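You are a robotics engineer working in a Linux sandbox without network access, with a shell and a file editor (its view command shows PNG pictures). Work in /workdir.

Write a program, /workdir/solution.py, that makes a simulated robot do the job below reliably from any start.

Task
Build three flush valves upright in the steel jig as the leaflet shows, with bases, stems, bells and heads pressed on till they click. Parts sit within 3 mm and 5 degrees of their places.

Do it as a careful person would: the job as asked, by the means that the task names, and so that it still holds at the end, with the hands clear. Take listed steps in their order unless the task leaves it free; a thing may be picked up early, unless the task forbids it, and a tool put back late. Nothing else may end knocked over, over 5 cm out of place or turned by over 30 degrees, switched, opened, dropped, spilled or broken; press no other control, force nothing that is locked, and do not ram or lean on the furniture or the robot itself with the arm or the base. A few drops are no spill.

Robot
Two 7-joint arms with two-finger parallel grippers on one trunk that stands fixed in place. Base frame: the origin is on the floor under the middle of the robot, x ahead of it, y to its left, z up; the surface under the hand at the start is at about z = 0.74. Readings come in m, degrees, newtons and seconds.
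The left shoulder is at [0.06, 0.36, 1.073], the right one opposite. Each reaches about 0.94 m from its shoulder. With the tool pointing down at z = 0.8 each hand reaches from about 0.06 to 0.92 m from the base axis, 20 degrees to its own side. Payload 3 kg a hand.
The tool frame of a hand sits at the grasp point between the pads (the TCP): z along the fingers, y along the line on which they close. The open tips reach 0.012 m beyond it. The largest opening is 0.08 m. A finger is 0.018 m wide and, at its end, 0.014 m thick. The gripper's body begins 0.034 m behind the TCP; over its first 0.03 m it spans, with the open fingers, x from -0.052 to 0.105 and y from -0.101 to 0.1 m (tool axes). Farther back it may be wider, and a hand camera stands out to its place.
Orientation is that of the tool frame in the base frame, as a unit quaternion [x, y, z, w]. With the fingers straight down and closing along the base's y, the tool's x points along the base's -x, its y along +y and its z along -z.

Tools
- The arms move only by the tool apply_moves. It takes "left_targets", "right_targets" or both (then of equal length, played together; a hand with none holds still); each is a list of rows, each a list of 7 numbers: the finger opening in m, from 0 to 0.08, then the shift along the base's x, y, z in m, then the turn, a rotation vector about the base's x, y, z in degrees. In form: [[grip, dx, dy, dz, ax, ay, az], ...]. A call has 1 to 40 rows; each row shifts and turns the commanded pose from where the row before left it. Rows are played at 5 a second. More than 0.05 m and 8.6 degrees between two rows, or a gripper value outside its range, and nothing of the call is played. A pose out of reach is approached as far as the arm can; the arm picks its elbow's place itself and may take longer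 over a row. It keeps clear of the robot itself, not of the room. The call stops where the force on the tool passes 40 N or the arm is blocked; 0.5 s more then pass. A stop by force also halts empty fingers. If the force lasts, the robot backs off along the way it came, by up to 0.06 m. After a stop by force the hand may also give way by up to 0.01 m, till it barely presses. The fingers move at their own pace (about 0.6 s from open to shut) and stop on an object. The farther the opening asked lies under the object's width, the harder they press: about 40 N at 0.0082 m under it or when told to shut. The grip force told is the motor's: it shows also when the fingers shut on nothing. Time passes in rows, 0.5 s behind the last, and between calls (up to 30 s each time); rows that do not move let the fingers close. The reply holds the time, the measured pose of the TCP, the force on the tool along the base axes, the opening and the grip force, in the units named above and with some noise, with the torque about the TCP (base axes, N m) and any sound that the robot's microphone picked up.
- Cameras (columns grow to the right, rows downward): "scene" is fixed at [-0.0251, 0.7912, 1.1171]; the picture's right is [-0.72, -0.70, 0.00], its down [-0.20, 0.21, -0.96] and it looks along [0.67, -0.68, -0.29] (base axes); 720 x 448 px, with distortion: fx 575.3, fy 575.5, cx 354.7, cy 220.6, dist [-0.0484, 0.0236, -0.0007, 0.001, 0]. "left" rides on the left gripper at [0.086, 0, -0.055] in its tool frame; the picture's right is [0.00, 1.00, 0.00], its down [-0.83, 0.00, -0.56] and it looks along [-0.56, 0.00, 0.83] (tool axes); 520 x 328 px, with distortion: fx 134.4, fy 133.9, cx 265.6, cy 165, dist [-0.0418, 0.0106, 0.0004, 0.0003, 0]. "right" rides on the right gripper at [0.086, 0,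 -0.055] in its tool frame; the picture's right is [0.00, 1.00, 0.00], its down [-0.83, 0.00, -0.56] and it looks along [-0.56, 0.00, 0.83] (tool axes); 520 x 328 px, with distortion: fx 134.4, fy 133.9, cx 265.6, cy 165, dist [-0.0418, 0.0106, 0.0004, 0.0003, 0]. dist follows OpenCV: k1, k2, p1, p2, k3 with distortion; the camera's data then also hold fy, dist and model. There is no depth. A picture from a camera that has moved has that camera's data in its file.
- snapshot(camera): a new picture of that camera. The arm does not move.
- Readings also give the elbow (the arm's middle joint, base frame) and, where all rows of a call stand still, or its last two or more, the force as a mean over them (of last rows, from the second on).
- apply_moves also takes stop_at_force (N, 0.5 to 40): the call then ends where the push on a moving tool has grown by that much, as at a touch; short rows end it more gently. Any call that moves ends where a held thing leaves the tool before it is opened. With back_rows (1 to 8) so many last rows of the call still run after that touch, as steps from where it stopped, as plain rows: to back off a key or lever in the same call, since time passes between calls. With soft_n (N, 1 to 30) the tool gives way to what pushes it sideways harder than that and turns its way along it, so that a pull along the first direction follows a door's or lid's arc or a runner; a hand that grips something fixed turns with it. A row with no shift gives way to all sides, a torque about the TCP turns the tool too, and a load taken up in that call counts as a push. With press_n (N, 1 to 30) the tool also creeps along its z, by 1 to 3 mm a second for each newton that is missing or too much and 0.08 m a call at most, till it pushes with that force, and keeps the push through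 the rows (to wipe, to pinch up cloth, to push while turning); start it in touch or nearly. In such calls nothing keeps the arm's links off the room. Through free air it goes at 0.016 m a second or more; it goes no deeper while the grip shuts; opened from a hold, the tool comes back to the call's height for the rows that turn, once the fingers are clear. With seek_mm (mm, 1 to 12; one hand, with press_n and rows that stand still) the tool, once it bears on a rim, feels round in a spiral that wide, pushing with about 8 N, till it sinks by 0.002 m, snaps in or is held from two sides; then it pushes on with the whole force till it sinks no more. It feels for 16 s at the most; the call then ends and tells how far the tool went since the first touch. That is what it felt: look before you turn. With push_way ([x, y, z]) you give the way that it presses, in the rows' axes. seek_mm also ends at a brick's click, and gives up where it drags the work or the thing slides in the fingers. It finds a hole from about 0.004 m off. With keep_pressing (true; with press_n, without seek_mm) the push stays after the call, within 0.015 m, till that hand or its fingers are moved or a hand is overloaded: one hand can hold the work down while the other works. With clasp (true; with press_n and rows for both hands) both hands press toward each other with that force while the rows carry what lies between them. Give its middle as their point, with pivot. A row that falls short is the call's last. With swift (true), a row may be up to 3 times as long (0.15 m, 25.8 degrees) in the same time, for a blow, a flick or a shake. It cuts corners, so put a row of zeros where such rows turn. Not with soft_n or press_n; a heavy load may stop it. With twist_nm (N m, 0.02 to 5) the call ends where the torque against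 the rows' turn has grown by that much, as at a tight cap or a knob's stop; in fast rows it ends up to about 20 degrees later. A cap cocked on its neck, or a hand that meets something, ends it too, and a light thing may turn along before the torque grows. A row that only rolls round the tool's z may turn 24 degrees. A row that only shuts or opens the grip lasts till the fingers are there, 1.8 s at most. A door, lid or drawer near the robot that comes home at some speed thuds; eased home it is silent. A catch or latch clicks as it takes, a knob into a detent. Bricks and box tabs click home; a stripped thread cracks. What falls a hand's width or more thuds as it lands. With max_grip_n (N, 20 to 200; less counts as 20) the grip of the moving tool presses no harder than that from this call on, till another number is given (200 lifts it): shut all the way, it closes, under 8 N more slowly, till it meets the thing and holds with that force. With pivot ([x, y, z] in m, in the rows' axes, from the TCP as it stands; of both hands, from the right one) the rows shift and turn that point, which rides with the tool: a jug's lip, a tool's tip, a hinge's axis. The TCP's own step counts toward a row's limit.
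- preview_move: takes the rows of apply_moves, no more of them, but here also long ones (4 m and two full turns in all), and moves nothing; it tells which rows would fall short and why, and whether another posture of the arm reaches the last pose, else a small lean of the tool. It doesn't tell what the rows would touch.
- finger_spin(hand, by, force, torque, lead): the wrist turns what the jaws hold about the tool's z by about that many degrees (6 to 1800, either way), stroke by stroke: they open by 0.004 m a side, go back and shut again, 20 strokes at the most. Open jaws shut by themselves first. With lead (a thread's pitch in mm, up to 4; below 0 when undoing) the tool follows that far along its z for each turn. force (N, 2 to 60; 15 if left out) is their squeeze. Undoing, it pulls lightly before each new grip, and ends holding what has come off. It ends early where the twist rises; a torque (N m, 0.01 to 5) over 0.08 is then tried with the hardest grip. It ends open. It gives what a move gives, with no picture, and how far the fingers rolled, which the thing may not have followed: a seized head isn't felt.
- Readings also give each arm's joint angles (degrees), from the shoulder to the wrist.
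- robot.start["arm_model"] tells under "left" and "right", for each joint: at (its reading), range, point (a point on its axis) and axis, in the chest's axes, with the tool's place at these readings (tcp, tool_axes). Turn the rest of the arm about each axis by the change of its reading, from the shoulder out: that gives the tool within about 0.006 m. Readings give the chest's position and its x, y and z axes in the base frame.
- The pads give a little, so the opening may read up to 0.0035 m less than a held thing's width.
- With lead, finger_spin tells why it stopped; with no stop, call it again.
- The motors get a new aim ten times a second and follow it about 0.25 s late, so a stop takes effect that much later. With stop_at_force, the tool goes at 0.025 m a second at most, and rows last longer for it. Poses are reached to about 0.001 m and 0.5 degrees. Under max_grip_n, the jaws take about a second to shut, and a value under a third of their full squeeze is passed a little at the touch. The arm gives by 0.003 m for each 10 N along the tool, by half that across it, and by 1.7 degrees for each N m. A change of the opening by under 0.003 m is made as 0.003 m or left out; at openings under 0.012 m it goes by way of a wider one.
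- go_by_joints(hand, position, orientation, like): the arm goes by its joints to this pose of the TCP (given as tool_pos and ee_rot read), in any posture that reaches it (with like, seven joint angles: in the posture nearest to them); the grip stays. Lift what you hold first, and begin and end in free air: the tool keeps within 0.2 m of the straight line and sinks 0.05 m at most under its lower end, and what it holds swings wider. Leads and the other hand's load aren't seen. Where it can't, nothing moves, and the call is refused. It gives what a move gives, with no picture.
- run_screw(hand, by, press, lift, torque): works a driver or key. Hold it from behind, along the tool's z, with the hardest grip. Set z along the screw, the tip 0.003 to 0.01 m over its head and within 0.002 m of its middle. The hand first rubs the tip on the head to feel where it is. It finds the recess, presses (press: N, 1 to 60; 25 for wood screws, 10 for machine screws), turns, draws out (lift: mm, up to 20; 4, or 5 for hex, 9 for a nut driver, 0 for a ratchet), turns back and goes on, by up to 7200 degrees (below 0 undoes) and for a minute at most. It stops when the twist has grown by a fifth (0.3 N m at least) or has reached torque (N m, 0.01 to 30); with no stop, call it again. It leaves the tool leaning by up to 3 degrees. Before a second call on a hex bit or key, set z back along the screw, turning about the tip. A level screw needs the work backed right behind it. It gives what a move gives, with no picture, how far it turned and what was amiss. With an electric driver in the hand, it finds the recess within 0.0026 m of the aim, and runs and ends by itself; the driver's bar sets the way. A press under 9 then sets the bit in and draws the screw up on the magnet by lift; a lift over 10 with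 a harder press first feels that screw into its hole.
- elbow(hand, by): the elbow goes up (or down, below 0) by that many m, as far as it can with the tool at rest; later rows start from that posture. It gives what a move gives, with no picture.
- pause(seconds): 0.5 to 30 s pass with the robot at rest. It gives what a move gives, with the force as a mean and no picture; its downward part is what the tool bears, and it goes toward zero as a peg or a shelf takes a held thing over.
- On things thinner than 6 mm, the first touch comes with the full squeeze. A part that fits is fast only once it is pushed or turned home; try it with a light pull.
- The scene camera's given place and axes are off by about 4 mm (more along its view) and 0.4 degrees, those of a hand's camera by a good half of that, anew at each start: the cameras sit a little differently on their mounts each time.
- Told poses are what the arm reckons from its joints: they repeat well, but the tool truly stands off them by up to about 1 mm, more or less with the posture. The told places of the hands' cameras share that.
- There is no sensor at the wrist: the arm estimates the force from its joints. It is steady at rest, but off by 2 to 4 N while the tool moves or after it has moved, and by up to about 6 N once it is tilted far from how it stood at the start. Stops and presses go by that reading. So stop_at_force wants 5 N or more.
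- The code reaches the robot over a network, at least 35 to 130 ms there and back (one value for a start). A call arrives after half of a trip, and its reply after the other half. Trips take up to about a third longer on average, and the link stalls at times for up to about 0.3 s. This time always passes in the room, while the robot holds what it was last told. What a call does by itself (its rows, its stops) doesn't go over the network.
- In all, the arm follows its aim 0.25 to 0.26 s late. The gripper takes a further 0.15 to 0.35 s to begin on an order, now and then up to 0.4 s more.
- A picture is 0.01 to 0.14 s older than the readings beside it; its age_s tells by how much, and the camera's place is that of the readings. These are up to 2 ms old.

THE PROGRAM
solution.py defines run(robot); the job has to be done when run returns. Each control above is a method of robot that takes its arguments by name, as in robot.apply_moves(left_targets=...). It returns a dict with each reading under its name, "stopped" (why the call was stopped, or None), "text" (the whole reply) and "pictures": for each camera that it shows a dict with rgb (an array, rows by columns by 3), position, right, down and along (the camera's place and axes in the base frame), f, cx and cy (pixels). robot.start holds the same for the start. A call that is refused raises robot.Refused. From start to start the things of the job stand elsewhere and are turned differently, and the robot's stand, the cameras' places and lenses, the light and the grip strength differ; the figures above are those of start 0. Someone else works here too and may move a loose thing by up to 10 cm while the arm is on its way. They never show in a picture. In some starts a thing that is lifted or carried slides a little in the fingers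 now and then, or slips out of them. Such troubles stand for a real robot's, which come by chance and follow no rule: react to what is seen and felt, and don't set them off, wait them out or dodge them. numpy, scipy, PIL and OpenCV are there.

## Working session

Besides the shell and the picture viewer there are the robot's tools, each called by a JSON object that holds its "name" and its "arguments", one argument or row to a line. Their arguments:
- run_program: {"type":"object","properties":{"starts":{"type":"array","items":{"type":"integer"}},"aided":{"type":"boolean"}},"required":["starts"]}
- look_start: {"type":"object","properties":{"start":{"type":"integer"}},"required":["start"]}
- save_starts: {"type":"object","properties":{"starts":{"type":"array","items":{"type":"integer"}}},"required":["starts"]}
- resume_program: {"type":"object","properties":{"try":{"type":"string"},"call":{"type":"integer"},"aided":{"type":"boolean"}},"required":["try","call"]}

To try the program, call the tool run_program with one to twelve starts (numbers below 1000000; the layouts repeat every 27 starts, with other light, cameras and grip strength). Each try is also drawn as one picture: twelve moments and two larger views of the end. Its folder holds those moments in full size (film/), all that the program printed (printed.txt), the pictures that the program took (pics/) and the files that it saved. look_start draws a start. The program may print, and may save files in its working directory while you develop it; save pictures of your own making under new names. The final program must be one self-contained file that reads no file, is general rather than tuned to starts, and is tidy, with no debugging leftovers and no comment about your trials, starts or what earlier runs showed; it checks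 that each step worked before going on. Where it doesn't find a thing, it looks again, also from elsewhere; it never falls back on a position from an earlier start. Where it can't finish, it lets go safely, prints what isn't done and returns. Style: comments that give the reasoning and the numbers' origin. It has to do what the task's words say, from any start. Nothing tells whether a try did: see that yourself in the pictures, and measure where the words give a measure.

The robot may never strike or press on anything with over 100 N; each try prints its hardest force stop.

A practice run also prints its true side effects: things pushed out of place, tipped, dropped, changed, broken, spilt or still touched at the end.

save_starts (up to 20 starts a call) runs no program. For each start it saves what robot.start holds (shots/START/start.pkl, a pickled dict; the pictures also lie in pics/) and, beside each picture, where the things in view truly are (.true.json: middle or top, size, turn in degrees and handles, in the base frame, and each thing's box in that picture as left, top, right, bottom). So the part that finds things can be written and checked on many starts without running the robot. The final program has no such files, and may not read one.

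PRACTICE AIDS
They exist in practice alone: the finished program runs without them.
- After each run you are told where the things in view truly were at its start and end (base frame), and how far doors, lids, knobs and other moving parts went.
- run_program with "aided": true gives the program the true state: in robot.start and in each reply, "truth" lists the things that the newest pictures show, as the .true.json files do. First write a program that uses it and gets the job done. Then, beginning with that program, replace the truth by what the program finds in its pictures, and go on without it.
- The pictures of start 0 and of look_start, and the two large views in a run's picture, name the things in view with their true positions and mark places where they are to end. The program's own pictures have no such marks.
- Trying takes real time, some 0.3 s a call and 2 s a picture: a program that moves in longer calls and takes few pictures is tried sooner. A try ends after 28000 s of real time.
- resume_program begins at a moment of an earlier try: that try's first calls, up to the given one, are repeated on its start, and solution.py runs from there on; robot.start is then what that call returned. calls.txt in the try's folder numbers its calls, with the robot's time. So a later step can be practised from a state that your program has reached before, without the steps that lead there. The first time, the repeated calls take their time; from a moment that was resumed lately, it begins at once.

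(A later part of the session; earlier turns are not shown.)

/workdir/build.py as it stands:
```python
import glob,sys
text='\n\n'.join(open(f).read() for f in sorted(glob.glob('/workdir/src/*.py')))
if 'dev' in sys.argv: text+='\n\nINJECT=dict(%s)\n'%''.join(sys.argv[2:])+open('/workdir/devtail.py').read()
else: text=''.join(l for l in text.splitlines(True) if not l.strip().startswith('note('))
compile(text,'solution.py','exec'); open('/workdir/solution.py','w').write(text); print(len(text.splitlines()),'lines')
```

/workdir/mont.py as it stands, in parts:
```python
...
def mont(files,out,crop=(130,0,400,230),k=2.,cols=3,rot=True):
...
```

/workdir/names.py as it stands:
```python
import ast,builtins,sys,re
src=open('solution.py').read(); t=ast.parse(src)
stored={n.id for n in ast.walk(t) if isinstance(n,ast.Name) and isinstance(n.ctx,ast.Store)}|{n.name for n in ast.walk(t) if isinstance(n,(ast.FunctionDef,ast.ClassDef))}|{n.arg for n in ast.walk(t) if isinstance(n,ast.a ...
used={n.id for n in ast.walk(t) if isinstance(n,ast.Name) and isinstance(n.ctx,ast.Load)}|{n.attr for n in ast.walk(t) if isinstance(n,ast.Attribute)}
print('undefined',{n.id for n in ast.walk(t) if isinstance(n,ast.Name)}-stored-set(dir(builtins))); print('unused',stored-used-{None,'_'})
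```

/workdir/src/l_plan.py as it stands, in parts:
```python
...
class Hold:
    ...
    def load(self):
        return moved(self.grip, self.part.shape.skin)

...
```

{"name": "run_program", "arguments": {
  "starts": [248,256,125,239],
  "aided": true
}}

```text
start 248: the program ran to its end; ended at 1097 s after 794 calls; force stops 0; side effects: none; picture: runs/056_start248/film.png
truly, at the start (base frame, m): outlet washer middle [0.567, 0.427, 0.759], turned -90.0 degrees; disc seal middle [0.669, 0.427, 0.76], turned -90.0 degrees; outlet washer middle [0.567, 0.33, 0.759], turned -90.0 degrees; disc seal middle [0.669, 0.33, 0.76], turned -90.0 degrees; outlet washer middle [0.567, 0.233, 0.759], turned -90.0 degrees; disc seal middle [0.669, 0.233, 0.76], turned -90.0 degrees; outlet base middle [0.775, 0.427, 0.787], turned -90.0 degrees; overflow stem middle [0.785, -0.217, 0.866], turned -90.0 degrees; valve bell middle [0.547, -0.053, 0.776], turned 112.0 degrees; lifting head middle [0.699, -0.212, 0.76], turned 61.0 degrees; outlet base middle [0.775, 0.33, 0.787], turned -65.0 degrees; overflow stem middle [0.823, -0.285, 0.765], turned 166.0 degrees; valve bell middle [0.672, -0.314, 0.805], turned -50.0 degrees; lifting head middle [0.562, -0.32, 0.76], turned -90.0 degrees; outlet base middle [0.775, 0.233, 0.787], turned -40.0 degrees; overflow stem middle [0.849, -0.479, 0.763], turned -81.0 degrees
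truly, at the end (base frame, m): outlet washer middle [0.69, -0.101, 0.801], turned -140.0 degrees; disc seal middle [0.691, 0.12, 0.812], turned -154.0 degrees; outlet washer middle [0.69, 0.011, 0.801], turned -150.0 degrees; disc seal middle [0.689, 0.011, 0.812], turned -141.0 degrees; outlet washer middle [0.69, 0.12, 0.801], turned -59.0 degrees; disc seal middle [0.69, -0.102, 0.812], turned -70.0 degrees; outlet base middle [0.69, 0.011, 0.797], turned -120.0 degrees; overflow stem middle [0.691, 0.12, 0.928], turned -73.0 degrees; valve bell middle [0.69, 0.12, 0.89], turned 63.0 degrees; lifting head middle [0.689, -0.117, 1.034], turned -92.0 degrees; outlet base middle [0.69, -0.101, 0.797], turned -83.0 degrees; overflow stem middle [0.689, 0.011, 0.928], turned -71.0 degrees; valve bell middle [0.69, 0.011, 0.89], turned -17.0 degrees; lifting head middle [0.69, 0.104, 1.034], turned -92.0 degrees; outlet base middle [0.69, 0.12, 0.797], turned -1.0 degrees; overflow stem middle [0.69, -0.101, 0.928], turned -45.0 degrees
All three valves are built.

start 256: the program ran to its end; ended at 1206 s after 835 calls; force stops 0; side effects: none; picture: runs/056_start256/film.png
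truly, at the start (base frame, m): outlet washer middle [0.567, 0.427, 0.759], turned -90.0 degrees; disc seal middle [0.669, 0.427, 0.76], turned -90.0 degrees; outlet washer middle [0.567, 0.33, 0.759], turned -90.0 degrees; disc seal middle [0.669, 0.33, 0.76], turned -90.0 degrees; outlet washer middle [0.567, 0.233, 0.759], turned -90.0 degrees; disc seal middle [0.669, 0.233, 0.76], turned -90.0 degrees; outlet base middle [0.775, 0.427, 0.787], turned -90.0 degrees; overflow stem middle [0.781, -0.213, 0.866], turned -90.0 degrees; valve bell middle [0.669, -0.213, 0.805], turned -90.0 degrees; lifting head middle [0.543, -0.092, 0.754], turned -106.0 degrees; outlet base middle [0.775, 0.33, 0.787], turned -65.0 degrees; overflow stem middle [0.864, -0.304, 0.765], turned 155.0 degrees; valve bell middle [0.669, -0.31, 0.805], turned -50.0 degrees; lifting head middle [0.548, -0.33, 0.76], turned -51.0 degrees; outlet base middle [0.775, 0.233, 0.787], turned -40.0 degrees; overflow stem middle [0.981, -0.424, 0.764], turned 121.0 degrees
truly, at the end (base frame, m): disc seal middle [0.689, 0.12, 0.812], turned -150.0 degrees; outlet washer middle [0.69, -0.1, 0.801], turned -70.0 degrees; disc seal middle [0.691, -0.099, 0.812], turned -101.0 degrees; disc seal middle [0.69, 0.01, 0.812], turned -88.0 degrees; outlet base middle [0.69, -0.1, 0.797], turned -120.0 degrees; overflow stem middle [0.689, 0.12, 0.928], turned -62.0 degrees; valve bell middle [0.69, 0.01, 0.89], turned -99.0 degrees; lifting head middle [0.689, 0.104, 1.034], turned -91.0 degrees; outlet base middle [0.69, 0.01, 0.797], turned -83.0 degrees; overflow stem middle [0.69, 0.01, 0.928], turned -98.0 degrees; valve bell middle [0.69, 0.12, 0.89], turned -180.0 degrees; lifting head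 middle [0.691, -0.116, 1.034], turned -90.0 degrees; outlet base middle [0.69, 0.12, 0.797], turned -51.0 degrees; overflow stem middle [0.691, -0.1, 0.928], turned 166.0 degrees; valve bell middle [0.69, -0.1, 0.89], turned -36.0 degrees; lifting head middle [0.69, -0.006, 1.034], turned -90.0 degrees
Not this time: the stem lies otherwise than planned for.
All three valves are built.

start 125: the program ran to its end; ended at 1212 s after 882 calls; force stops 0; side effects: none; picture: runs/056_start125/film.png
truly, at the start (base frame, m): outlet washer middle [0.616, 0.28, 0.759], turned -88.0 degrees; disc seal middle [0.718, 0.284, 0.76], turned -88.0 degrees; outlet washer middle [0.62, 0.183, 0.759], turned -88.0 degrees; disc seal middle [0.722, 0.187, 0.76], turned -88.0 degrees; outlet washer middle [0.624, 0.086, 0.759], turned -88.0 degrees; disc seal middle [0.726, 0.09, 0.76], turned -88.0 degrees; outlet base middle [0.824, 0.288, 0.787], turned -88.0 degrees; overflow stem middle [0.831, -0.363, 0.866], turned -90.0 degrees; valve bell middle [0.719, -0.363, 0.805], turned -90.0 degrees; lifting head middle [0.626, -0.358, 0.76], turned 100.0 degrees; outlet base middle [0.828, 0.191, 0.787], turned -63.0 degrees; overflow stem middle [0.831, -0.46, 0.866], turned -90.0 degrees; valve bell middle [0.719, -0.46, 0.805], turned -50.0 degrees; lifting head middle [0.535, -0.452, 0.757], turned 130.0 degrees; outlet base middle [0.832, 0.094, 0.787], turned -38.0 degrees; overflow stem middle [0.869, -0.577, 0.767], turned 131.0 degrees
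truly, at the end (base frame, m): outlet washer middle [0.74, -0.029, 0.801], turned 167.0 degrees; disc seal middle [0.741, -0.029, 0.812], turned -169.0 degrees; outlet washer middle [0.74, -0.25, 0.801], turned -108.0 degrees; disc seal middle [0.739, -0.138, 0.812], turned -180.0 degrees; outlet washer middle [0.74, -0.139, 0.801], turned -104.0 degrees; disc seal middle [0.74, -0.25, 0.812], turned -147.0 degrees; outlet base middle [0.74, -0.029, 0.797], turned -97.0 degrees; overflow stem middle [0.741, -0.029, 0.928], turned -82.0 degrees; valve bell middle [0.74, -0.25, 0.89], turned -80.0 degrees; lifting head middle [0.741, -0.046, 1.034], turned -90.0 degrees; outlet base middle [0.74, -0.139, 0.797], turned -111.0 degrees; overflow stem middle [0.739, -0.139, 0.928], turned -101.0 degrees; valve bell middle [0.74, -0.139, 0.89], turned -123.0 degrees; lifting head middle [0.74, -0.155, 1.034], turned -89.0 degrees; outlet base middle [0.74, -0.25, 0.797], turned -98.0 degrees; overflow stem middle [0.74, -0.25, 0.928], turned 152.0 degrees
All three valves are built.

start 239: the program ran to its end; ended at 1499 s after 937 calls; force stops 0; side effects: none; picture: runs/056_start239/film.png
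truly, at the start (base frame, m): outlet washer middle [0.617, 0.377, 0.759], turned -90.0 degrees; disc seal middle [0.719, 0.377, 0.76], turned -90.0 degrees; outlet washer middle [0.617, 0.28, 0.759], turned -90.0 degrees; disc seal middle [0.719, 0.28, 0.76], turned -90.0 degrees; outlet washer middle [0.617, 0.183, 0.759], turned -90.0 degrees; disc seal middle [0.719, 0.183, 0.76], turned -90.0 degrees; outlet base middle [0.825, 0.377, 0.787], turned -90.0 degrees; overflow stem middle [0.831, -0.263, 0.866], turned -90.0 degrees; valve bell middle [0.719, -0.263, 0.805], turned -90.0 degrees; lifting head middle [0.598, -0.104, 0.754], turned -58.0 degrees; outlet base middle [0.825, 0.28, 0.787], turned -65.0 degrees; overflow stem middle [0.98, -0.279, 0.848], turned 92.0 degrees; valve bell middle [0.719, -0.36, 0.805], turned -50.0 degrees; lifting head middle [0.609, -0.366, 0.76], turned -90.0 degrees; outlet base middle [0.825, 0.183, 0.787], turned -40.0 degrees; overflow stem middle [0.875, -0.514, 0.763], turned -60.0 degrees
truly, at the end (base frame, m): disc seal middle [0.74, 0.069, 0.812], turned -99.0 degrees; disc seal middle [0.739, -0.039, 0.812], turned -160.0 degrees; disc seal middle [0.741, -0.151, 0.812], turned 21.0 degrees; outlet base middle [0.74, 0.07, 0.797], turned -130.0 degrees; overflow stem middle [0.74, 0.069, 0.928], turned -88.0 degrees; valve bell middle [0.74, -0.039, 0.89], turned -37.0 degrees; lifting head middle [0.739, 0.053, 1.034], turned -91.0 degrees; outlet base middle [0.74, -0.039, 0.797], turned -75.0 degrees; overflow stem middle [0.741, -0.151, 0.928], turned 169.0 degrees; valve bell middle [0.741, -0.15, 0.89], turned 113.0 degrees; lifting head middle [0.739, -0.055, 1.034], turned -90.0 degrees; outlet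 base middle [0.741, -0.15, 0.797], turned -75.0 degrees; overflow stem middle [0.739, -0.039, 0.928], turned -70.0 degrees; valve bell middle [0.74, 0.07, 0.89], turned 153.0 degrees; lifting head middle [0.741, -0.167, 1.035], turned -89.0 degrees
Not this time: the head is not where it was.
All three valves are built.
```

```bash
cd /workdir; python build.py; python names.py; cp solution.py v/final_057.py
```

```text
2186 lines
undefined set()
unused {'face'}
```

{"name": "run_program", "arguments": {
  "starts": [258,259,260,261,262,263],
  "aided": false
}}

```text
start 258: the program ran to its end; ended at 2982 s after 2366 calls; force stops 0; side effects: none; picture: runs/057_start258/film.png
truly, at the start (base frame, m): outlet washer middle [0.617, 0.477, 0.759], turned -90.0 degrees; disc seal middle [0.719, 0.477, 0.76], turned -90.0 degrees; outlet washer middle [0.617, 0.38, 0.759], turned -90.0 degrees; disc seal middle [0.719, 0.38, 0.76], turned -90.0 degrees; outlet washer middle [0.617, 0.283, 0.759], turned -90.0 degrees; disc seal middle [0.719, 0.283, 0.76], turned -90.0 degrees; outlet base middle [0.825, 0.477, 0.787], turned -90.0 degrees; overflow stem middle [0.831, -0.163, 0.866], turned -90.0 degrees; valve bell middle [0.719, -0.163, 0.805], turned -90.0 degrees; lifting head middle [0.583, -0.02, 0.754], turned -170.0 degrees; outlet base middle [0.825, 0.38, 0.787], turned -65.0 degrees; overflow stem middle [0.934, -0.203, 0.764], turned 68.0 degrees; valve bell middle [0.719, -0.26, 0.805], turned -50.0 degrees; lifting head middle [0.609, -0.266, 0.76], turned -90.0 degrees; outlet base middle [0.825, 0.283, 0.787], turned -40.0 degrees; overflow stem middle [0.879, -0.398, 0.763], turned -153.0 degrees
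truly, at the end (base frame, m): outlet washer middle [0.741, 0.171, 0.801], turned -99.0 degrees; disc seal middle [0.742, 0.17, 0.812], turned -128.0 degrees; disc seal middle [0.74, 0.061, 0.812], turned -112.0 degrees; disc seal middle [0.741, -0.051, 0.812], turned -139.0 degrees; outlet base middle [0.74, 0.061, 0.797], turned -152.0 degrees; overflow stem middle [0.742, 0.17, 0.928], turned -90.0 degrees; valve bell middle [0.68, -0.44, 0.799], turned -23.0 degrees; lifting head middle [0.742, 0.154, 1.034], turned -90.0 degrees; outlet base middle [0.741, -0.049, 0.797], turned -79.0 degrees; overflow stem middle [0.769, 0.003, 0.899], turned -167.0 degrees; valve bell middle [0.739, 0.061, 0.892], turned -138.0 degrees; lifting head middle [0.74, 0.045, 1.034], turned -89.0 degrees; outlet base middle [0.741, 0.171, 0.797], turned -49.0 degrees; overflow stem middle [0.74, 0.061, 0.928], turned -91.0 degrees; valve bell middle [0.741, 0.171, 0.89], turned 150.0 degrees; lifting head middle [0.611, -0.51, 0.754], turned -20.0 degrees
Not this time: the bell slipped out of the fingers.
Not this time: the bell does not go home.
Not this time: the bell does not go home.
Not this time: the bell does not go home.
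Not this time: the bell does not go home.
Not this time: the bell does not go home.
Not this time: the bell does not go home.
Not this time: the bell does not go home.
Not this time: the bell slipped out of the fingers.
Not this time: the bell does not go home.
Not this time: the bell does not go home.
Not this time: the bell does not go home.
Valve 3 from the left lacks its bell, head.

start 259: the program ran to its end; ended at 1393 s after 918 calls; force stops 0; side effects: none; picture: runs/057_start259/film.png
truly, at the start (base frame, m): outlet washer middle [0.417, 0.377, 0.759], turned -90.0 degrees; disc seal middle [0.519, 0.377, 0.76], turned -90.0 degrees; outlet washer middle [0.417, 0.28, 0.759], turned -90.0 degrees; disc seal middle [0.519, 0.28, 0.76], turned -90.0 degrees; outlet washer middle [0.417, 0.183, 0.759], turned -90.0 degrees; disc seal middle [0.519, 0.183, 0.76], turned -90.0 degrees; outlet base middle [0.625, 0.377, 0.787], turned -90.0 degrees; overflow stem middle [0.631, -0.263, 0.866], turned -90.0 degrees; valve bell middle [0.519, -0.263, 0.805], turned -90.0 degrees; lifting head middle [0.357, -0.235, 0.76], turned 154.0 degrees; outlet base middle [0.625, 0.28, 0.787], turned -65.0 degrees; overflow stem middle [0.706, -0.342, 0.765], turned 166.0 degrees; valve bell middle [0.519, -0.36, 0.805], turned -50.0 degrees; lifting head middle [0.38, -0.356, 0.76], turned 56.0 degrees; outlet base middle [0.625, 0.183, 0.787], turned -40.0 degrees; overflow stem middle [0.68, -0.485, 0.763], turned -156.0 degrees
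truly, at the end (base frame, m): outlet washer middle [0.539, 0.07, 0.801], turned -129.0 degrees; disc seal middle [0.539, 0.07, 0.812], turned 171.0 degrees; disc seal middle [0.54, -0.04, 0.812], turned -159.0 degrees; disc seal middle [0.541, -0.151, 0.812], turned -69.0 degrees; outlet base middle [0.541, -0.15, 0.797], turned -150.0 degrees; overflow stem middle [0.539, 0.07, 0.928], turned -91.0 degrees; valve bell middle [0.541, -0.15, 0.89], turned -70.0 degrees; lifting head middle [0.539, 0.053, 1.034], turned -90.0 degrees; outlet base middle [0.54, -0.039, 0.797], turned -126.0 degrees; overflow stem middle [0.54, -0.04, 0.928], turned -63.0 degrees; valve bell middle [0.54, -0.039, 0.89], turned 160.0 degrees; lifting head middle [0.541, -0.167, 1.034], turned -90.0 degrees; outlet base middle [0.539, 0.07, 0.797], turned -102.0 degrees; overflow stem middle [0.541, -0.151, 0.928], turned -29.0 degrees; valve bell middle [0.539, 0.07, 0.89], turned -130.0 degrees; lifting head middle [0.54, -0.056, 1.034], turned -90.0 degrees
Not this time: the stem lies otherwise than planned for.
Not this time: the stem slipped out of the fingers.
Not this time: the stem did not come between the fingers.
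All three valves are built.

start 260: the program ran to its end; ended at 1651 s after 1063 calls; force stops 0; side effects: none; picture: runs/057_start260/film.png
truly, at the start (base frame, m): outlet washer middle [0.616, 0.279, 0.759], turned -88.0 degrees; disc seal middle [0.718, 0.283, 0.76], turned -88.0 degrees; outlet washer middle [0.62, 0.182, 0.759], turned -88.0 degrees; disc seal middle [0.722, 0.187, 0.76], turned -88.0 degrees; outlet washer middle [0.624, 0.086, 0.759], turned -88.0 degrees; disc seal middle [0.726, 0.09, 0.76], turned -88.0 degrees; outlet base middle [0.824, 0.288, 0.787], turned -88.0 degrees; overflow stem middle [0.831, -0.363, 0.866], turned -90.0 degrees; valve bell middle [0.719, -0.363, 0.805], turned -90.0 degrees; lifting head middle [0.626, -0.358, 0.76], turned 100.0 degrees; outlet base middle [0.828, 0.191, 0.787], turned -63.0 degrees; overflow stem middle [0.831, -0.46, 0.866], turned -90.0 degrees; valve bell middle [0.719, -0.46, 0.805], turned -50.0 degrees; lifting head middle [0.535, -0.453, 0.757], turned 130.0 degrees; outlet base middle [0.832, 0.094, 0.787], turned -38.0 degrees; overflow stem middle [0.869, -0.578, 0.767], turned 131.0 degrees
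truly, at the end (base frame, m): outlet washer middle [0.74, -0.03, 0.801], turned 172.0 degrees; disc seal middle [0.741, -0.03, 0.812], turned -158.0 degrees; outlet washer middle [0.74, -0.14, 0.801], turned -93.0 degrees; disc seal middle [0.74, -0.14, 0.812], turned -178.0 degrees; outlet washer middle [0.74, -0.25, 0.801], turned -148.0 degrees; disc seal middle [0.741, -0.25, 0.812], turned -151.0 degrees; outlet base middle [0.74, -0.03, 0.797], turned -97.0 degrees; overflow stem middle [0.741, -0.03, 0.928], turned -82.0 degrees; valve bell middle [0.74, -0.25, 0.89], turned -81.0 degrees; lifting head middle [0.741, -0.046, 1.034], turned -90.0 degrees; outlet base middle [0.74, -0.14, 0.797], turned -110.0 degrees; overflow stem middle [0.74, -0.14, 0.928], turned -101.0 degrees; valve bell middle [0.74, -0.14, 0.89], turned -120.0 degrees; lifting head middle [0.74, -0.156, 1.034], turned -89.0 degrees; outlet base middle [0.74, -0.25, 0.797], turned -98.0 degrees; overflow stem middle [0.741, -0.25, 0.928], turned -94.0 degrees
Not this time: the stem slipped out of the fingers.
All three valves are built.

start 261: the program ran to its end; ended at 1073 s after 777 calls; force stops 1, the hardest at 40 N; side effects: none; picture: runs/057_start261/film.png
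truly, at the start (base frame, m): outlet washer middle [0.567, 0.427, 0.759], turned -90.0 degrees; disc seal middle [0.669, 0.427, 0.76], turned -90.0 degrees; outlet washer middle [0.567, 0.33, 0.759], turned -90.0 degrees; disc seal middle [0.669, 0.33, 0.76], turned -90.0 degrees; outlet washer middle [0.567, 0.233, 0.759], turned -90.0 degrees; disc seal middle [0.669, 0.233, 0.76], turned -90.0 degrees; outlet base middle [0.775, 0.427, 0.787], turned -90.0 degrees; overflow stem middle [0.781, -0.213, 0.866], turned -90.0 degrees; valve bell middle [0.669, -0.213, 0.805], turned -90.0 degrees; lifting head middle [0.578, -0.066, 0.754], turned 136.0 degrees; outlet base middle [0.775, 0.33, 0.787], turned -65.0 degrees; overflow stem middle [0.876, -0.322, 0.766], turned 48.0 degrees; valve bell middle [0.669, -0.31, 0.805], turned -50.0 degrees; lifting head middle [0.503, -0.202, 0.759], turned -14.0 degrees; outlet base middle [0.775, 0.233, 0.787], turned -40.0 degrees; overflow stem middle [0.787, -0.449, 0.763], turned -33.0 degrees
truly, at the end (base frame, m): disc seal middle [0.689, 0.121, 0.812], turned -151.0 degrees; disc seal middle [0.691, 0.01, 0.812], turned -141.0 degrees; outlet base middle [0.69, 0.011, 0.797], turned -119.0 degrees; overflow stem middle [0.689, 0.121, 0.928], turned -62.0 degrees; valve bell middle [0.69, -0.1, 0.89], turned -80.0 degrees; lifting head middle [0.69, -0.117, 1.034], turned -90.0 degrees; outlet base middle [0.69, -0.1, 0.797], turned -86.0 degrees; overflow stem middle [0.691, 0.01, 0.928], turned -123.0 degrees; valve bell middle [0.69, 0.011, 0.89], turned -130.0 degrees; lifting head middle [0.69, 0.105, 1.034], turned -89.0 degrees; outlet base middle [0.69, 0.121, 0.797], turned -51.0 degrees; overflow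 stem middle [0.69, -0.101, 0.928], turned -118.0 degrees; valve bell middle [0.69, 0.121, 0.89], turned -100.0 degrees; lifting head middle [0.691, -0.006, 1.034], turned -90.0 degrees
All three valves are built.

start 262: the program ran to its end; ended at 1069 s after 773 calls; force stops 0; side effects: none; picture: runs/057_start262/film.png
truly, at the start (base frame, m): outlet washer middle [0.567, 0.477, 0.759], turned -90.0 degrees; disc seal middle [0.669, 0.477, 0.76], turned -90.0 degrees; outlet washer middle [0.567, 0.38, 0.759], turned -90.0 degrees; disc seal middle [0.669, 0.38, 0.76], turned -90.0 degrees; outlet washer middle [0.567, 0.283, 0.759], turned -90.0 degrees; disc seal middle [0.669, 0.283, 0.76], turned -90.0 degrees; outlet base middle [0.775, 0.477, 0.787], turned -90.0 degrees; overflow stem middle [0.867, -0.202, 0.764], turned 102.0 degrees; valve bell middle [0.669, -0.163, 0.805], turned -90.0 degrees; lifting head middle [0.515, -0.009, 0.754], turned 78.0 degrees; outlet base middle [0.775, 0.38, 0.787], turned -65.0 degrees; overflow stem middle [0.808, -0.301, 0.764], turned -67.0 degrees; valve bell middle [0.669, -0.26, 0.805], turned -50.0 degrees; lifting head middle [0.487, -0.251, 0.756], turned 105.0 degrees; outlet base middle [0.775, 0.283, 0.787], turned -40.0 degrees; overflow stem middle [0.837, -0.414, 0.764], turned -86.0 degrees
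truly, at the end (base frame, m): disc seal middle [0.689, 0.172, 0.812], turned -109.0 degrees; disc seal middle [0.69, 0.061, 0.812], turned -160.0 degrees; disc seal middle [0.69, -0.051, 0.812], turned -129.0 degrees; outlet base middle [0.69, -0.05, 0.797], turned -150.0 degrees; overflow stem middle [0.69, 0.061, 0.928], turned -70.0 degrees; valve bell middle [0.69, -0.05, 0.89], turned -80.0 degrees; lifting head middle [0.69, 0.155, 1.034], turned -88.0 degrees; outlet base middle [0.689, 0.061, 0.797], turned -75.0 degrees; overflow stem middle [0.689, 0.171, 0.928], turned 69.0 degrees; valve bell middle [0.689, 0.061, 0.89], turned -130.0 degrees; lifting head middle [0.689, -0.067, 1.034], turned -92.0 degrees; outlet base middle [0.69, 0.171, 0.797], turned -49.0 degrees; overflow stem middle [0.69, -0.051, 0.928], turned 179.0 degrees; valve bell middle [0.69, 0.171, 0.89], turned -112.0 degrees; lifting head middle [0.69, 0.045, 1.034], turned -90.0 degrees
All three valves are built.

start 263: the program ran to its end; ended at 1130 s after 807 calls; force stops 0; side effects: none; picture: runs/057_start263/film.png
truly, at the start (base frame, m): outlet washer middle [0.467, 0.277, 0.759], turned -90.0 degrees; disc seal middle [0.569, 0.277, 0.76], turned -90.0 degrees; outlet washer middle [0.467, 0.18, 0.759], turned -90.0 degrees; disc seal middle [0.569, 0.18, 0.76], turned -90.0 degrees; outlet washer middle [0.467, 0.083, 0.759], turned -90.0 degrees; disc seal middle [0.569, 0.083, 0.76], turned -90.0 degrees; outlet base middle [0.675, 0.277, 0.787], turned -90.0 degrees; overflow stem middle [0.681, -0.363, 0.866], turned -90.0 degrees; valve bell middle [0.437, -0.236, 0.776], turned -132.0 degrees; lifting head middle [0.516,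 -0.36, 0.76], turned 25.0 degrees; outlet base middle [0.675, 0.18, 0.787], turned -65.0 degrees; overflow stem middle [0.842, -0.444, 0.764], turned -93.0 degrees; valve bell middle [0.638, -0.5, 0.805], turned 40.0 degrees; lifting head middle [0.459, -0.466, 0.76], turned -90.0 degrees; outlet base middle [0.675, 0.083, 0.787], turned -40.0 degrees; overflow stem middle [0.822, -0.595, 0.764], turned 85.0 degrees
truly, at the end (base frame, m): outlet washer middle [0.591, -0.25, 0.801], turned -171.0 degrees; disc seal middle [0.589, -0.139, 0.812], turned -169.0 degrees; outlet washer middle [0.59, -0.139, 0.801], turned -150.0 degrees; disc seal middle [0.59, -0.251, 0.812], turned 159.0 degrees; outlet washer middle [0.59, -0.031, 0.801], turned -141.0 degrees; disc seal middle [0.589, -0.032, 0.812], turned -109.0 degrees; outlet base middle [0.59, -0.031, 0.797], turned -131.0 degrees; overflow stem middle [0.589, -0.031, 0.928], turned -48.0 degrees; valve bell middle [0.59, -0.031, 0.89], turned 27.0 degrees; lifting head middle [0.59, -0.267, 1.035], turned -91.0 degrees; outlet base middle [0.59, -0.139, 0.797], turned -105.0 degrees; overflow stem middle [0.59, -0.139, 0.928], turned 151.0 degrees; valve bell middle [0.59, -0.139, 0.89], turned -50.0 degrees; lifting head middle [0.59, -0.156, 1.034], turned -90.0 degrees; outlet base middle [0.591, -0.25, 0.797], turned -131.0 degrees; overflow stem middle [0.59, -0.251, 0.928], turned 150.0 degrees
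All three valves are built.
```

```bash
cd /workdir
cat > pl.py <<'E'
# pl.py RUN START t0 t1 : pictures with their times
import json,glob,os,sys
def listing(r,s):
    run='runs/%03d_start%s'%(int(r),s)
    C=[l.split() for l in open(run+'/calls.txt') if l[0].isdigit()]
    S=[c for c in C if c[3]=='snapshot']
    F=[f for f in sorted(glob.glob(run+'/pics/*.json'),key=lambda f:int(os.path.basename(f).split('_')[0])) if not os.path.basename(f).startswith('000')]
    return [(int(c[0]),float(c[1]),f) for c,f in zip(S,F)]
if __name__=='__main__':
    for n,t,f in listing(*sys.argv[1:3]):
        if float(sys.argv[3])<=t<=float(sys.argv[4]): print(os.path.basename(f)[:-5],'c%d'%n,'%ds'%t,[round(x,2) for x in json.load(open(f))['position']],end=' | ')
E
python pl.py 57 258 600 1250
```

```text
497_right c455 605s [0.78, -0.43, 0.88] | 500_right c458 609s [0.77, -0.43, 0.84] | 503_right c461 612s [0.78, -0.43, 0.83] | 514_right c471 624s [0.8, -0.43, 0.87] | 520_right c477 635s [0.75, 0.03, 1.07] | 522_left c479 636s [0.56, 0.06, 0.98] | 526_right c483 640s [0.74, 0.02, 1.02] | 528_left c485 641s [0.56, 0.06, 0.98] | 544_right c500 681s [0.94, -0.27, 0.93] | 547_right c503 683s [0.95, -0.27, 0.91] | 559_right c514 697s [0.94, -0.33, 1.03] | 563_right c518 704s [0.66, -0.49, 0.93] | 570_right c525 714s [0.66, -0.49, 0.91] | 574_right c529 721s [0.58, -0.64, 0.9] | 577_right c532 724s [0.57, -0.65, 0.87] | 580_right c535 727s [0.58, -0.64, 0.85] | 588_right c542 736s [0.58, -0.64, 0.87] | 594_right c548 749s [0.71, -0.1, 1.07] | 596_left c550 751s [0.61, 0.08, 0.98] | 600_right c554 755s [0.71, -0.1, 1.02] | 602_left c556 756s [0.61, 0.08, 0.98] | 618_right c571 782s [0.73, -0.34, 0.92] | 621_right c574 785s [0.73, -0.34, 0.89] | 624_right c577 788s [0.72, -0.34, 0.87] | 638_right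 c591 811s [0.88, -0.46, 1.04] | 642_right c594 815s [0.75, -0.6, 1.04] | 645_right c597 818s [0.6, -0.55, 1.03] | 648_right c600 821s [0.55, -0.43, 1.03] | 651_right c603 825s [0.6, -0.31, 1.03] | 654_right c606 828s [0.75, -0.27, 1.04] | 658_right c610 850s [0.67, -0.35, 0.93] | 661_right c613 853s [0.67, -0.35, 0.89] | 664_right c616 856s [0.68, -0.35, 0.87] | 672_right c623 864s [0.68, -0.35, 0.86] | 678_right c628 873s [0.68, 0.17, 1.24] | 682_right c632 877s [0.68, 0.17, 1.21] | 696_right c645 907s [0.72, -0.37, 1.04] | 699_right c648 913s [0.72, -0.37, 0.94] | 702_right c651 916s [0.72, -0.35, 0.93] | 712_right c661 926s [0.72, -0.31, 0.97] | 718_right c666 936s [0.69, 0.06, 1.26] | 722_right c670 939s [0.69, 0.06, 1.23] | 736_right c683 969s [0.66, -0.26, 1.04] | 739_right c686 976s [0.66, -0.25, 0.92] | 742_right c689 979s [0.67, -0.24, 0.92] | 752_right c699 989s [0.69, -0.2, 0.95] | 756_right c703 994s [0.73, -0.1, 1.25] | 760_right c707 997s [0.73, -0.1, 1.22] | 771_right c717 1013s [0.73, -0.1, 1.12] | 773_left c719 1014s [0.58, 0.04, 1.07] | 781_right c727 1024s [0.73, -0.12, 1.11] | 783_left c729 1025s [0.58, 0.04, 1.07] | 792_right c738 1035s [0.72, -0.13, 1.07] | 794_left c740 1037s [0.58, 0.04, 1.07] | 801_right c747 1044s [0.72, -0.14, 1.06] | 803_left c749 1045s [0.58, 0.04, 1.07] | 812_right c758 1054s [0.72, -0.14, 1.07] | 814_left c760 1055s [0.58, 0.04, 1.07] | 824_right c769 1063s [0.72, -0.14, 1.07] | 826_left c771 1064s [0.58, 0.04, 1.07] | 832_right c777 1071s [0.72, -0.14, 1.07] | 834_left c779 1072s [0.58, 0.04, 1.07] | 847_right c792 1088s [0.72, -0.14, 1.25] | 849_right c794 1090s [0.72, -0.14, 1.25] | 853_right c798 1096s [0.61, -0.37, 0.89] | 860_right c805 1105s [0.62, -0.38, 0.91] | 866_right c810 1116s [0.86, -0.11, 1.15] | 869_right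 c813 1120s [0.77, -0.22, 1.06] | 873_right c817 1124s [0.62, -0.18, 1.07] | 877_right c821 1129s [0.58, -0.06, 1.09] | 880_right c824 1132s [0.62, 0.06, 1.16] | 884_right c828 1136s [0.74, 0.09, 1.1] | 889_right c833 1148s [0.71, -0.5, 0.94] | 892_right c836 1151s [0.71, -0.5, 0.91] | 895_right c839 1154s [0.71, -0.51, 0.89] | 904_right c848 1164s [0.72, -0.51, 0.89] | 910_right c854 1172s [0.75, -0.12, 1.07] | 915_right c858 1175s [0.75, -0.12, 1.05] | 927_right c870 1196s [0.75, -0.12, 0.9] | 929_left c872 1197s [0.54, -0.05, 0.96] | 938_right c881 1206s [0.75, -0.12, 0.9] | 940_left c883 1207s [0.54, -0.05, 0.96] | 947_right c890 1214s [0.75, -0.12, 0.9] | 949_left c892 1215s [0.54, -0.05, 0.96] | 956_right c899 1223s [0.75, -0.13, 0.9] | 958_left c901 1224s [0.54, -0.05, 0.96] | 967_right c910 1232s [0.76, -0.13, 0.9] | 969_left c912 1233s [0.54, -0.05, 0.96] | 979_right c921 1242s [0.75, -0.13, 0.9] | 981_left c923 1243s [0.54, -0.05, 0.96] | 
```

View /workdir/runs/057_start258/film.png

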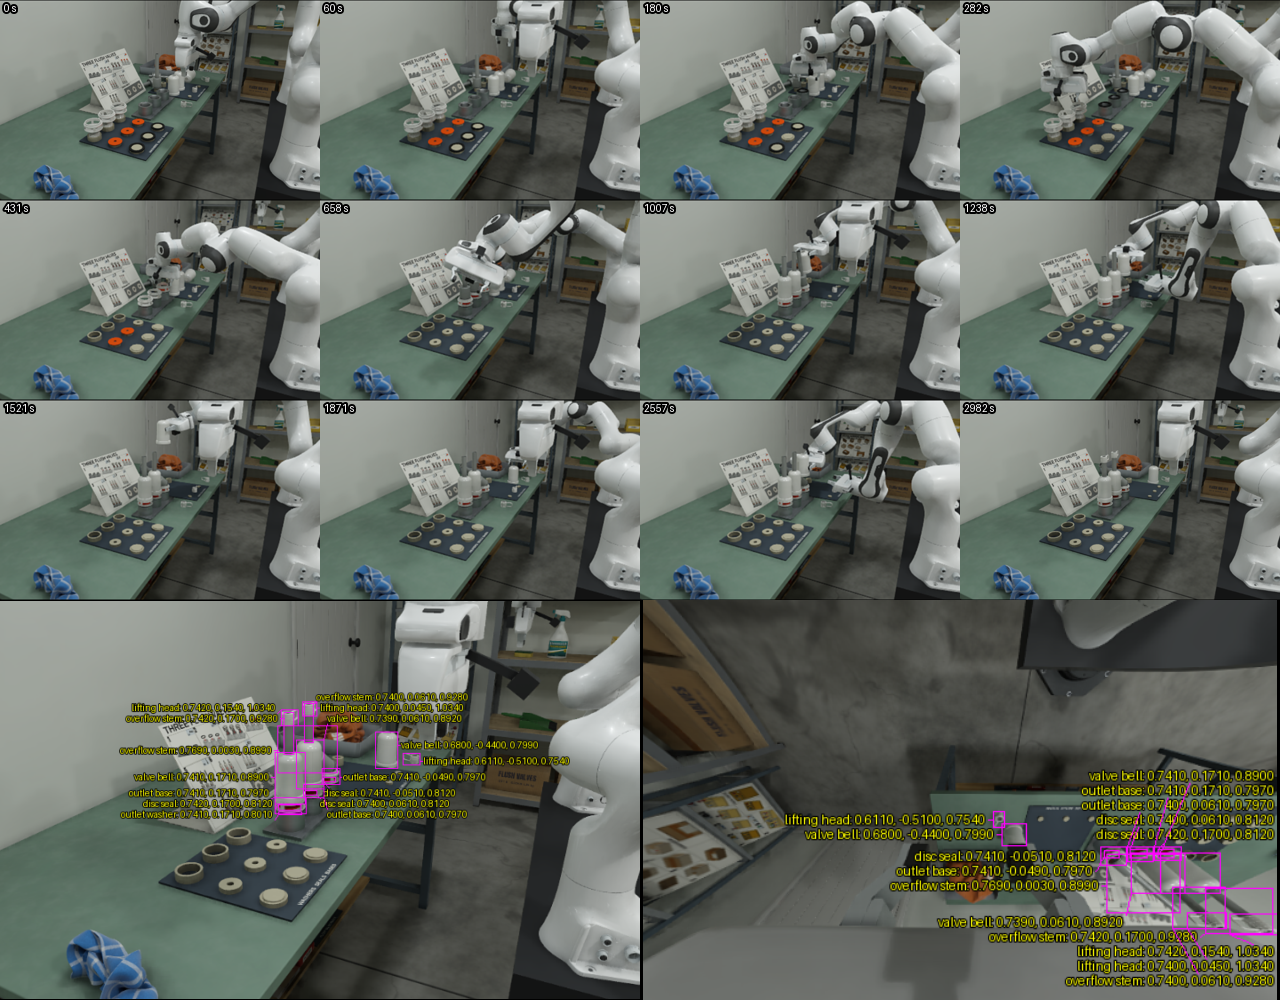

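```bash
cd /workdir && ls && cmp solution.py v/final_057.py && echo same && python pl.py 57 258 700 1010 | head -150
```

```text
__pycache__
build.py
corr0_left.npy
data.py
dev.py
devtail.py
dm.py
ed.py
errs.py
ev.sh
exp_head.py
geo.py
lab.py
lt.py
lt2.py
m1.py
mk58.py
mont.py
names.py
ortho.py
pics
pl.py
rect.py
refine.py
refine2.py
runs
shots
solution.py
src
start0
t1.py
t10.py
t11.py
t12.py
t13.py
t14.py
t15.py
t16.py
t17.py
t2.py
t20.py
t21.py
t22.py
t23.py
t24.py
t25.py
t26.py
t27.py
t28.py
t29.py
t3.py
t30.py
t31.py
t32.py
t33.py
t34.py
t35.py
t36.py
t37.py
t38.py
t39.py
t4.py
t40.py
t41.py
t42.py
t43.py
t44.py
t45.py
t46.py
t47.py
t48.py
t49.py
t5.py
t50.py
t51.py
t52.py
t53.py
t54.py
t55.py
t56.py
t57.py
t6.py
t7.py
t8.py
t9.py
tol.py
tr.sh
v
vis0.py
same
563_right c518 704s [0.66, -0.49, 0.93] | 570_right c525 714s [0.66, -0.49, 0.91] | 574_right c529 721s [0.58, -0.64, 0.9] | 577_right c532 724s [0.57, -0.65, 0.87] | 580_right c535 727s [0.58, -0.64, 0.85] | 588_right c542 736s [0.58, -0.64, 0.87] | 594_right c548 749s [0.71, -0.1, 1.07] | 596_left c550 751s [0.61, 0.08, 0.98] | 600_right c554 755s [0.71, -0.1, 1.02] | 602_left c556 756s [0.61, 0.08, 0.98] | 618_right c571 782s [0.73, -0.34, 0.92] | 621_right c574 785s [0.73, -0.34, 0.89] | 624_right c577 788s [0.72, -0.34, 0.87] | 638_right c591 811s [0.88, -0.46, 1.04] | 642_right c594 815s [0.75, -0.6, 1.04] | 645_right c597 818s [0.6, -0.55, 1.03] | 648_right c600 821s [0.55, -0.43, 1.03] | 651_right c603 825s [0.6, -0.31, 1.03] | 654_right c606 828s [0.75, -0.27, 1.04] | 658_right c610 850s [0.67, -0.35, 0.93] | 661_right c613 853s [0.67, -0.35, 0.89] | 664_right c616 856s [0.68, -0.35, 0.87] | 672_right c623 864s [0.68, -0.35, 0.86] | 678_right c628 873s [0.68, 0.17, 1.24] | 682_right c632 877s [0.68, 0.17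, 1.21] | 696_right c645 907s [0.72, -0.37, 1.04] | 699_right c648 913s [0.72, -0.37, 0.94] | 702_right c651 916s [0.72, -0.35, 0.93] | 712_right c661 926s [0.72, -0.31, 0.97] | 718_right c666 936s [0.69, 0.06, 1.26] | 722_right c670 939s [0.69, 0.06, 1.23] | 736_right c683 969s [0.66, -0.26, 1.04] | 739_right c686 976s [0.66, -0.25, 0.92] | 742_right c689 979s [0.67, -0.24, 0.92] | 752_right c699 989s [0.69, -0.2, 0.95] | 756_right c703 994s [0.73, -0.1, 1.25] | 760_right c707 997s [0.73, -0.1, 1.22] | 
```

```bash
cd /workdir && cat runs/057_start258/printed.txt | head -80; ls runs/057_start258/film
```

```text
Not this time: the bell slipped out of the fingers.
Not this time: the bell does not go home.
Not this time: the bell does not go home.
Not this time: the bell does not go home.
Not this time: the bell does not go home.
Not this time: the bell does not go home.
Not this time: the bell does not go home.
Not this time: the bell does not go home.
Not this time: the bell slipped out of the fingers.
Not this time: the bell does not go home.
Not this time: the bell does not go home.
Not this time: the bell does not go home.
Valve 3 from the left lacks its bell, head.
00_0s.png
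01_60s.png
02_180s.png
03_282s.png
04_431s.png
05_658s.png
06_1007s.png
07_1238s.png
08_1521s.png
09_1871s.png
10_2557s.png
11_2982s.png
```

```bash
cd /workdir && cat mont.py | head -30; ls runs/057_start258/pics | grep png | awk -F_ '$1>=590 && $1<=775' | tr '\n' ' '; sed -n 545,596p runs/057_start258/calls.txt | cut -c1-220
```

```text
import sys,glob,cv2,numpy as np,os
def mont(files,out,crop=(130,0,400,230),k=2.,cols=3,rot=True):
    ims=[]
    for f in files:
        im=cv2.imread(f)
        if crop: im=im[crop[1]:crop[3],crop[0]:crop[2]]
        if rot: im=im[::-1,::-1]
        im=cv2.resize(im,None,fx=k,fy=k,interpolation=cv2.INTER_CUBIC)
        cv2.putText(im,os.path.basename(f)[:-4],(3,14),0,.5,(0,255,255),1); ims.append(im)
    while len(ims)%cols: ims.append(ims[0]*0)
    cv2.imwrite(out,np.vstack([np.hstack(ims[i:i+cols]) for i in range(0,len(ims),cols)]))
594_right.png 596_left.png 600_right.png 602_left.png 618_right.png 621_right.png 624_right.png 638_right.png 642_right.png 645_right.png 648_right.png 651_right.png 654_right.png 658_right.png 661_right.png 664_right.png 672_right.png 678_right.png 682_right.png 696_right.png 699_right.png 702_right.png 712_right.png 718_right.png 722_right.png 736_right.png 739_right.png 742_right.png 752_right.png 756_right.png 760_right.png 771_right.png 773_left.png 545 746.8 s go_by_joints
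546 748.8 s go_by_joints
547 749.8 s pause
548 749.9 s snapshot
549 751.0 s pause
550 751.2 s snapshot
551 752.4 s apply_moves
552 754.0 s apply_moves
553 755.1 s pause
554 755.1 s snapshot
555 756.2 s pause
556 756.3 s snapshot
557 757.6 s apply_moves
558 758.4 s apply_moves
559 759.1 s apply_moves
560 761.4 s apply_moves
561 764.5 s apply_moves
562 766.3 s apply_moves
563 768.4 s go_by_joints
564 771.4 s go_by_joints
565 773.1 s apply_moves
566 774.1 s apply_moves
567 777.1 s apply_moves
568 779.7 s go_by_joints
569 781.8 s go_by_joints
570 782.8 s pause
571 782.9 s snapshot
572 784.7 s apply_moves
573 785.8 s pause
574 785.8 s snapshot
575 787.7 s apply_moves
576 788.7 s pause
577 788.8 s snapshot
578 791.7 s apply_moves
579 792.5 s apply_moves
580 793.2 s apply_moves
581 794.0 s apply_moves
582 795.4 s apply_moves
583 796.4 s apply_moves
584 797.4 s apply_moves
585 798.1 s apply_moves
586 799.5 s apply_moves
587 801.1 s apply_moves
588 804.1 s apply_moves
589 810.7 s go_by_joints
590 811.9 s pause
591 811.9 s snapshot
592 814.0 s go_by_joints
593 815.1 s pause
594 815.1 s snapshot
595 817.4 s go_by_joints
596 818.5 s pause
```

```bash
cd /workdir && python - <<'E'
from mont import mont
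p='runs/057_start258/pics/'
mont([p+x+'.png' for x in '594_right 596_left 600_right 602_left 678_right 682_right 718_right 722_right 756_right 760_right 771_right 773_left'.split()],'pics/m258.png',crop=(60,0,460,328),k=1.25,cols=4)
E
```

```text
(no output)
```

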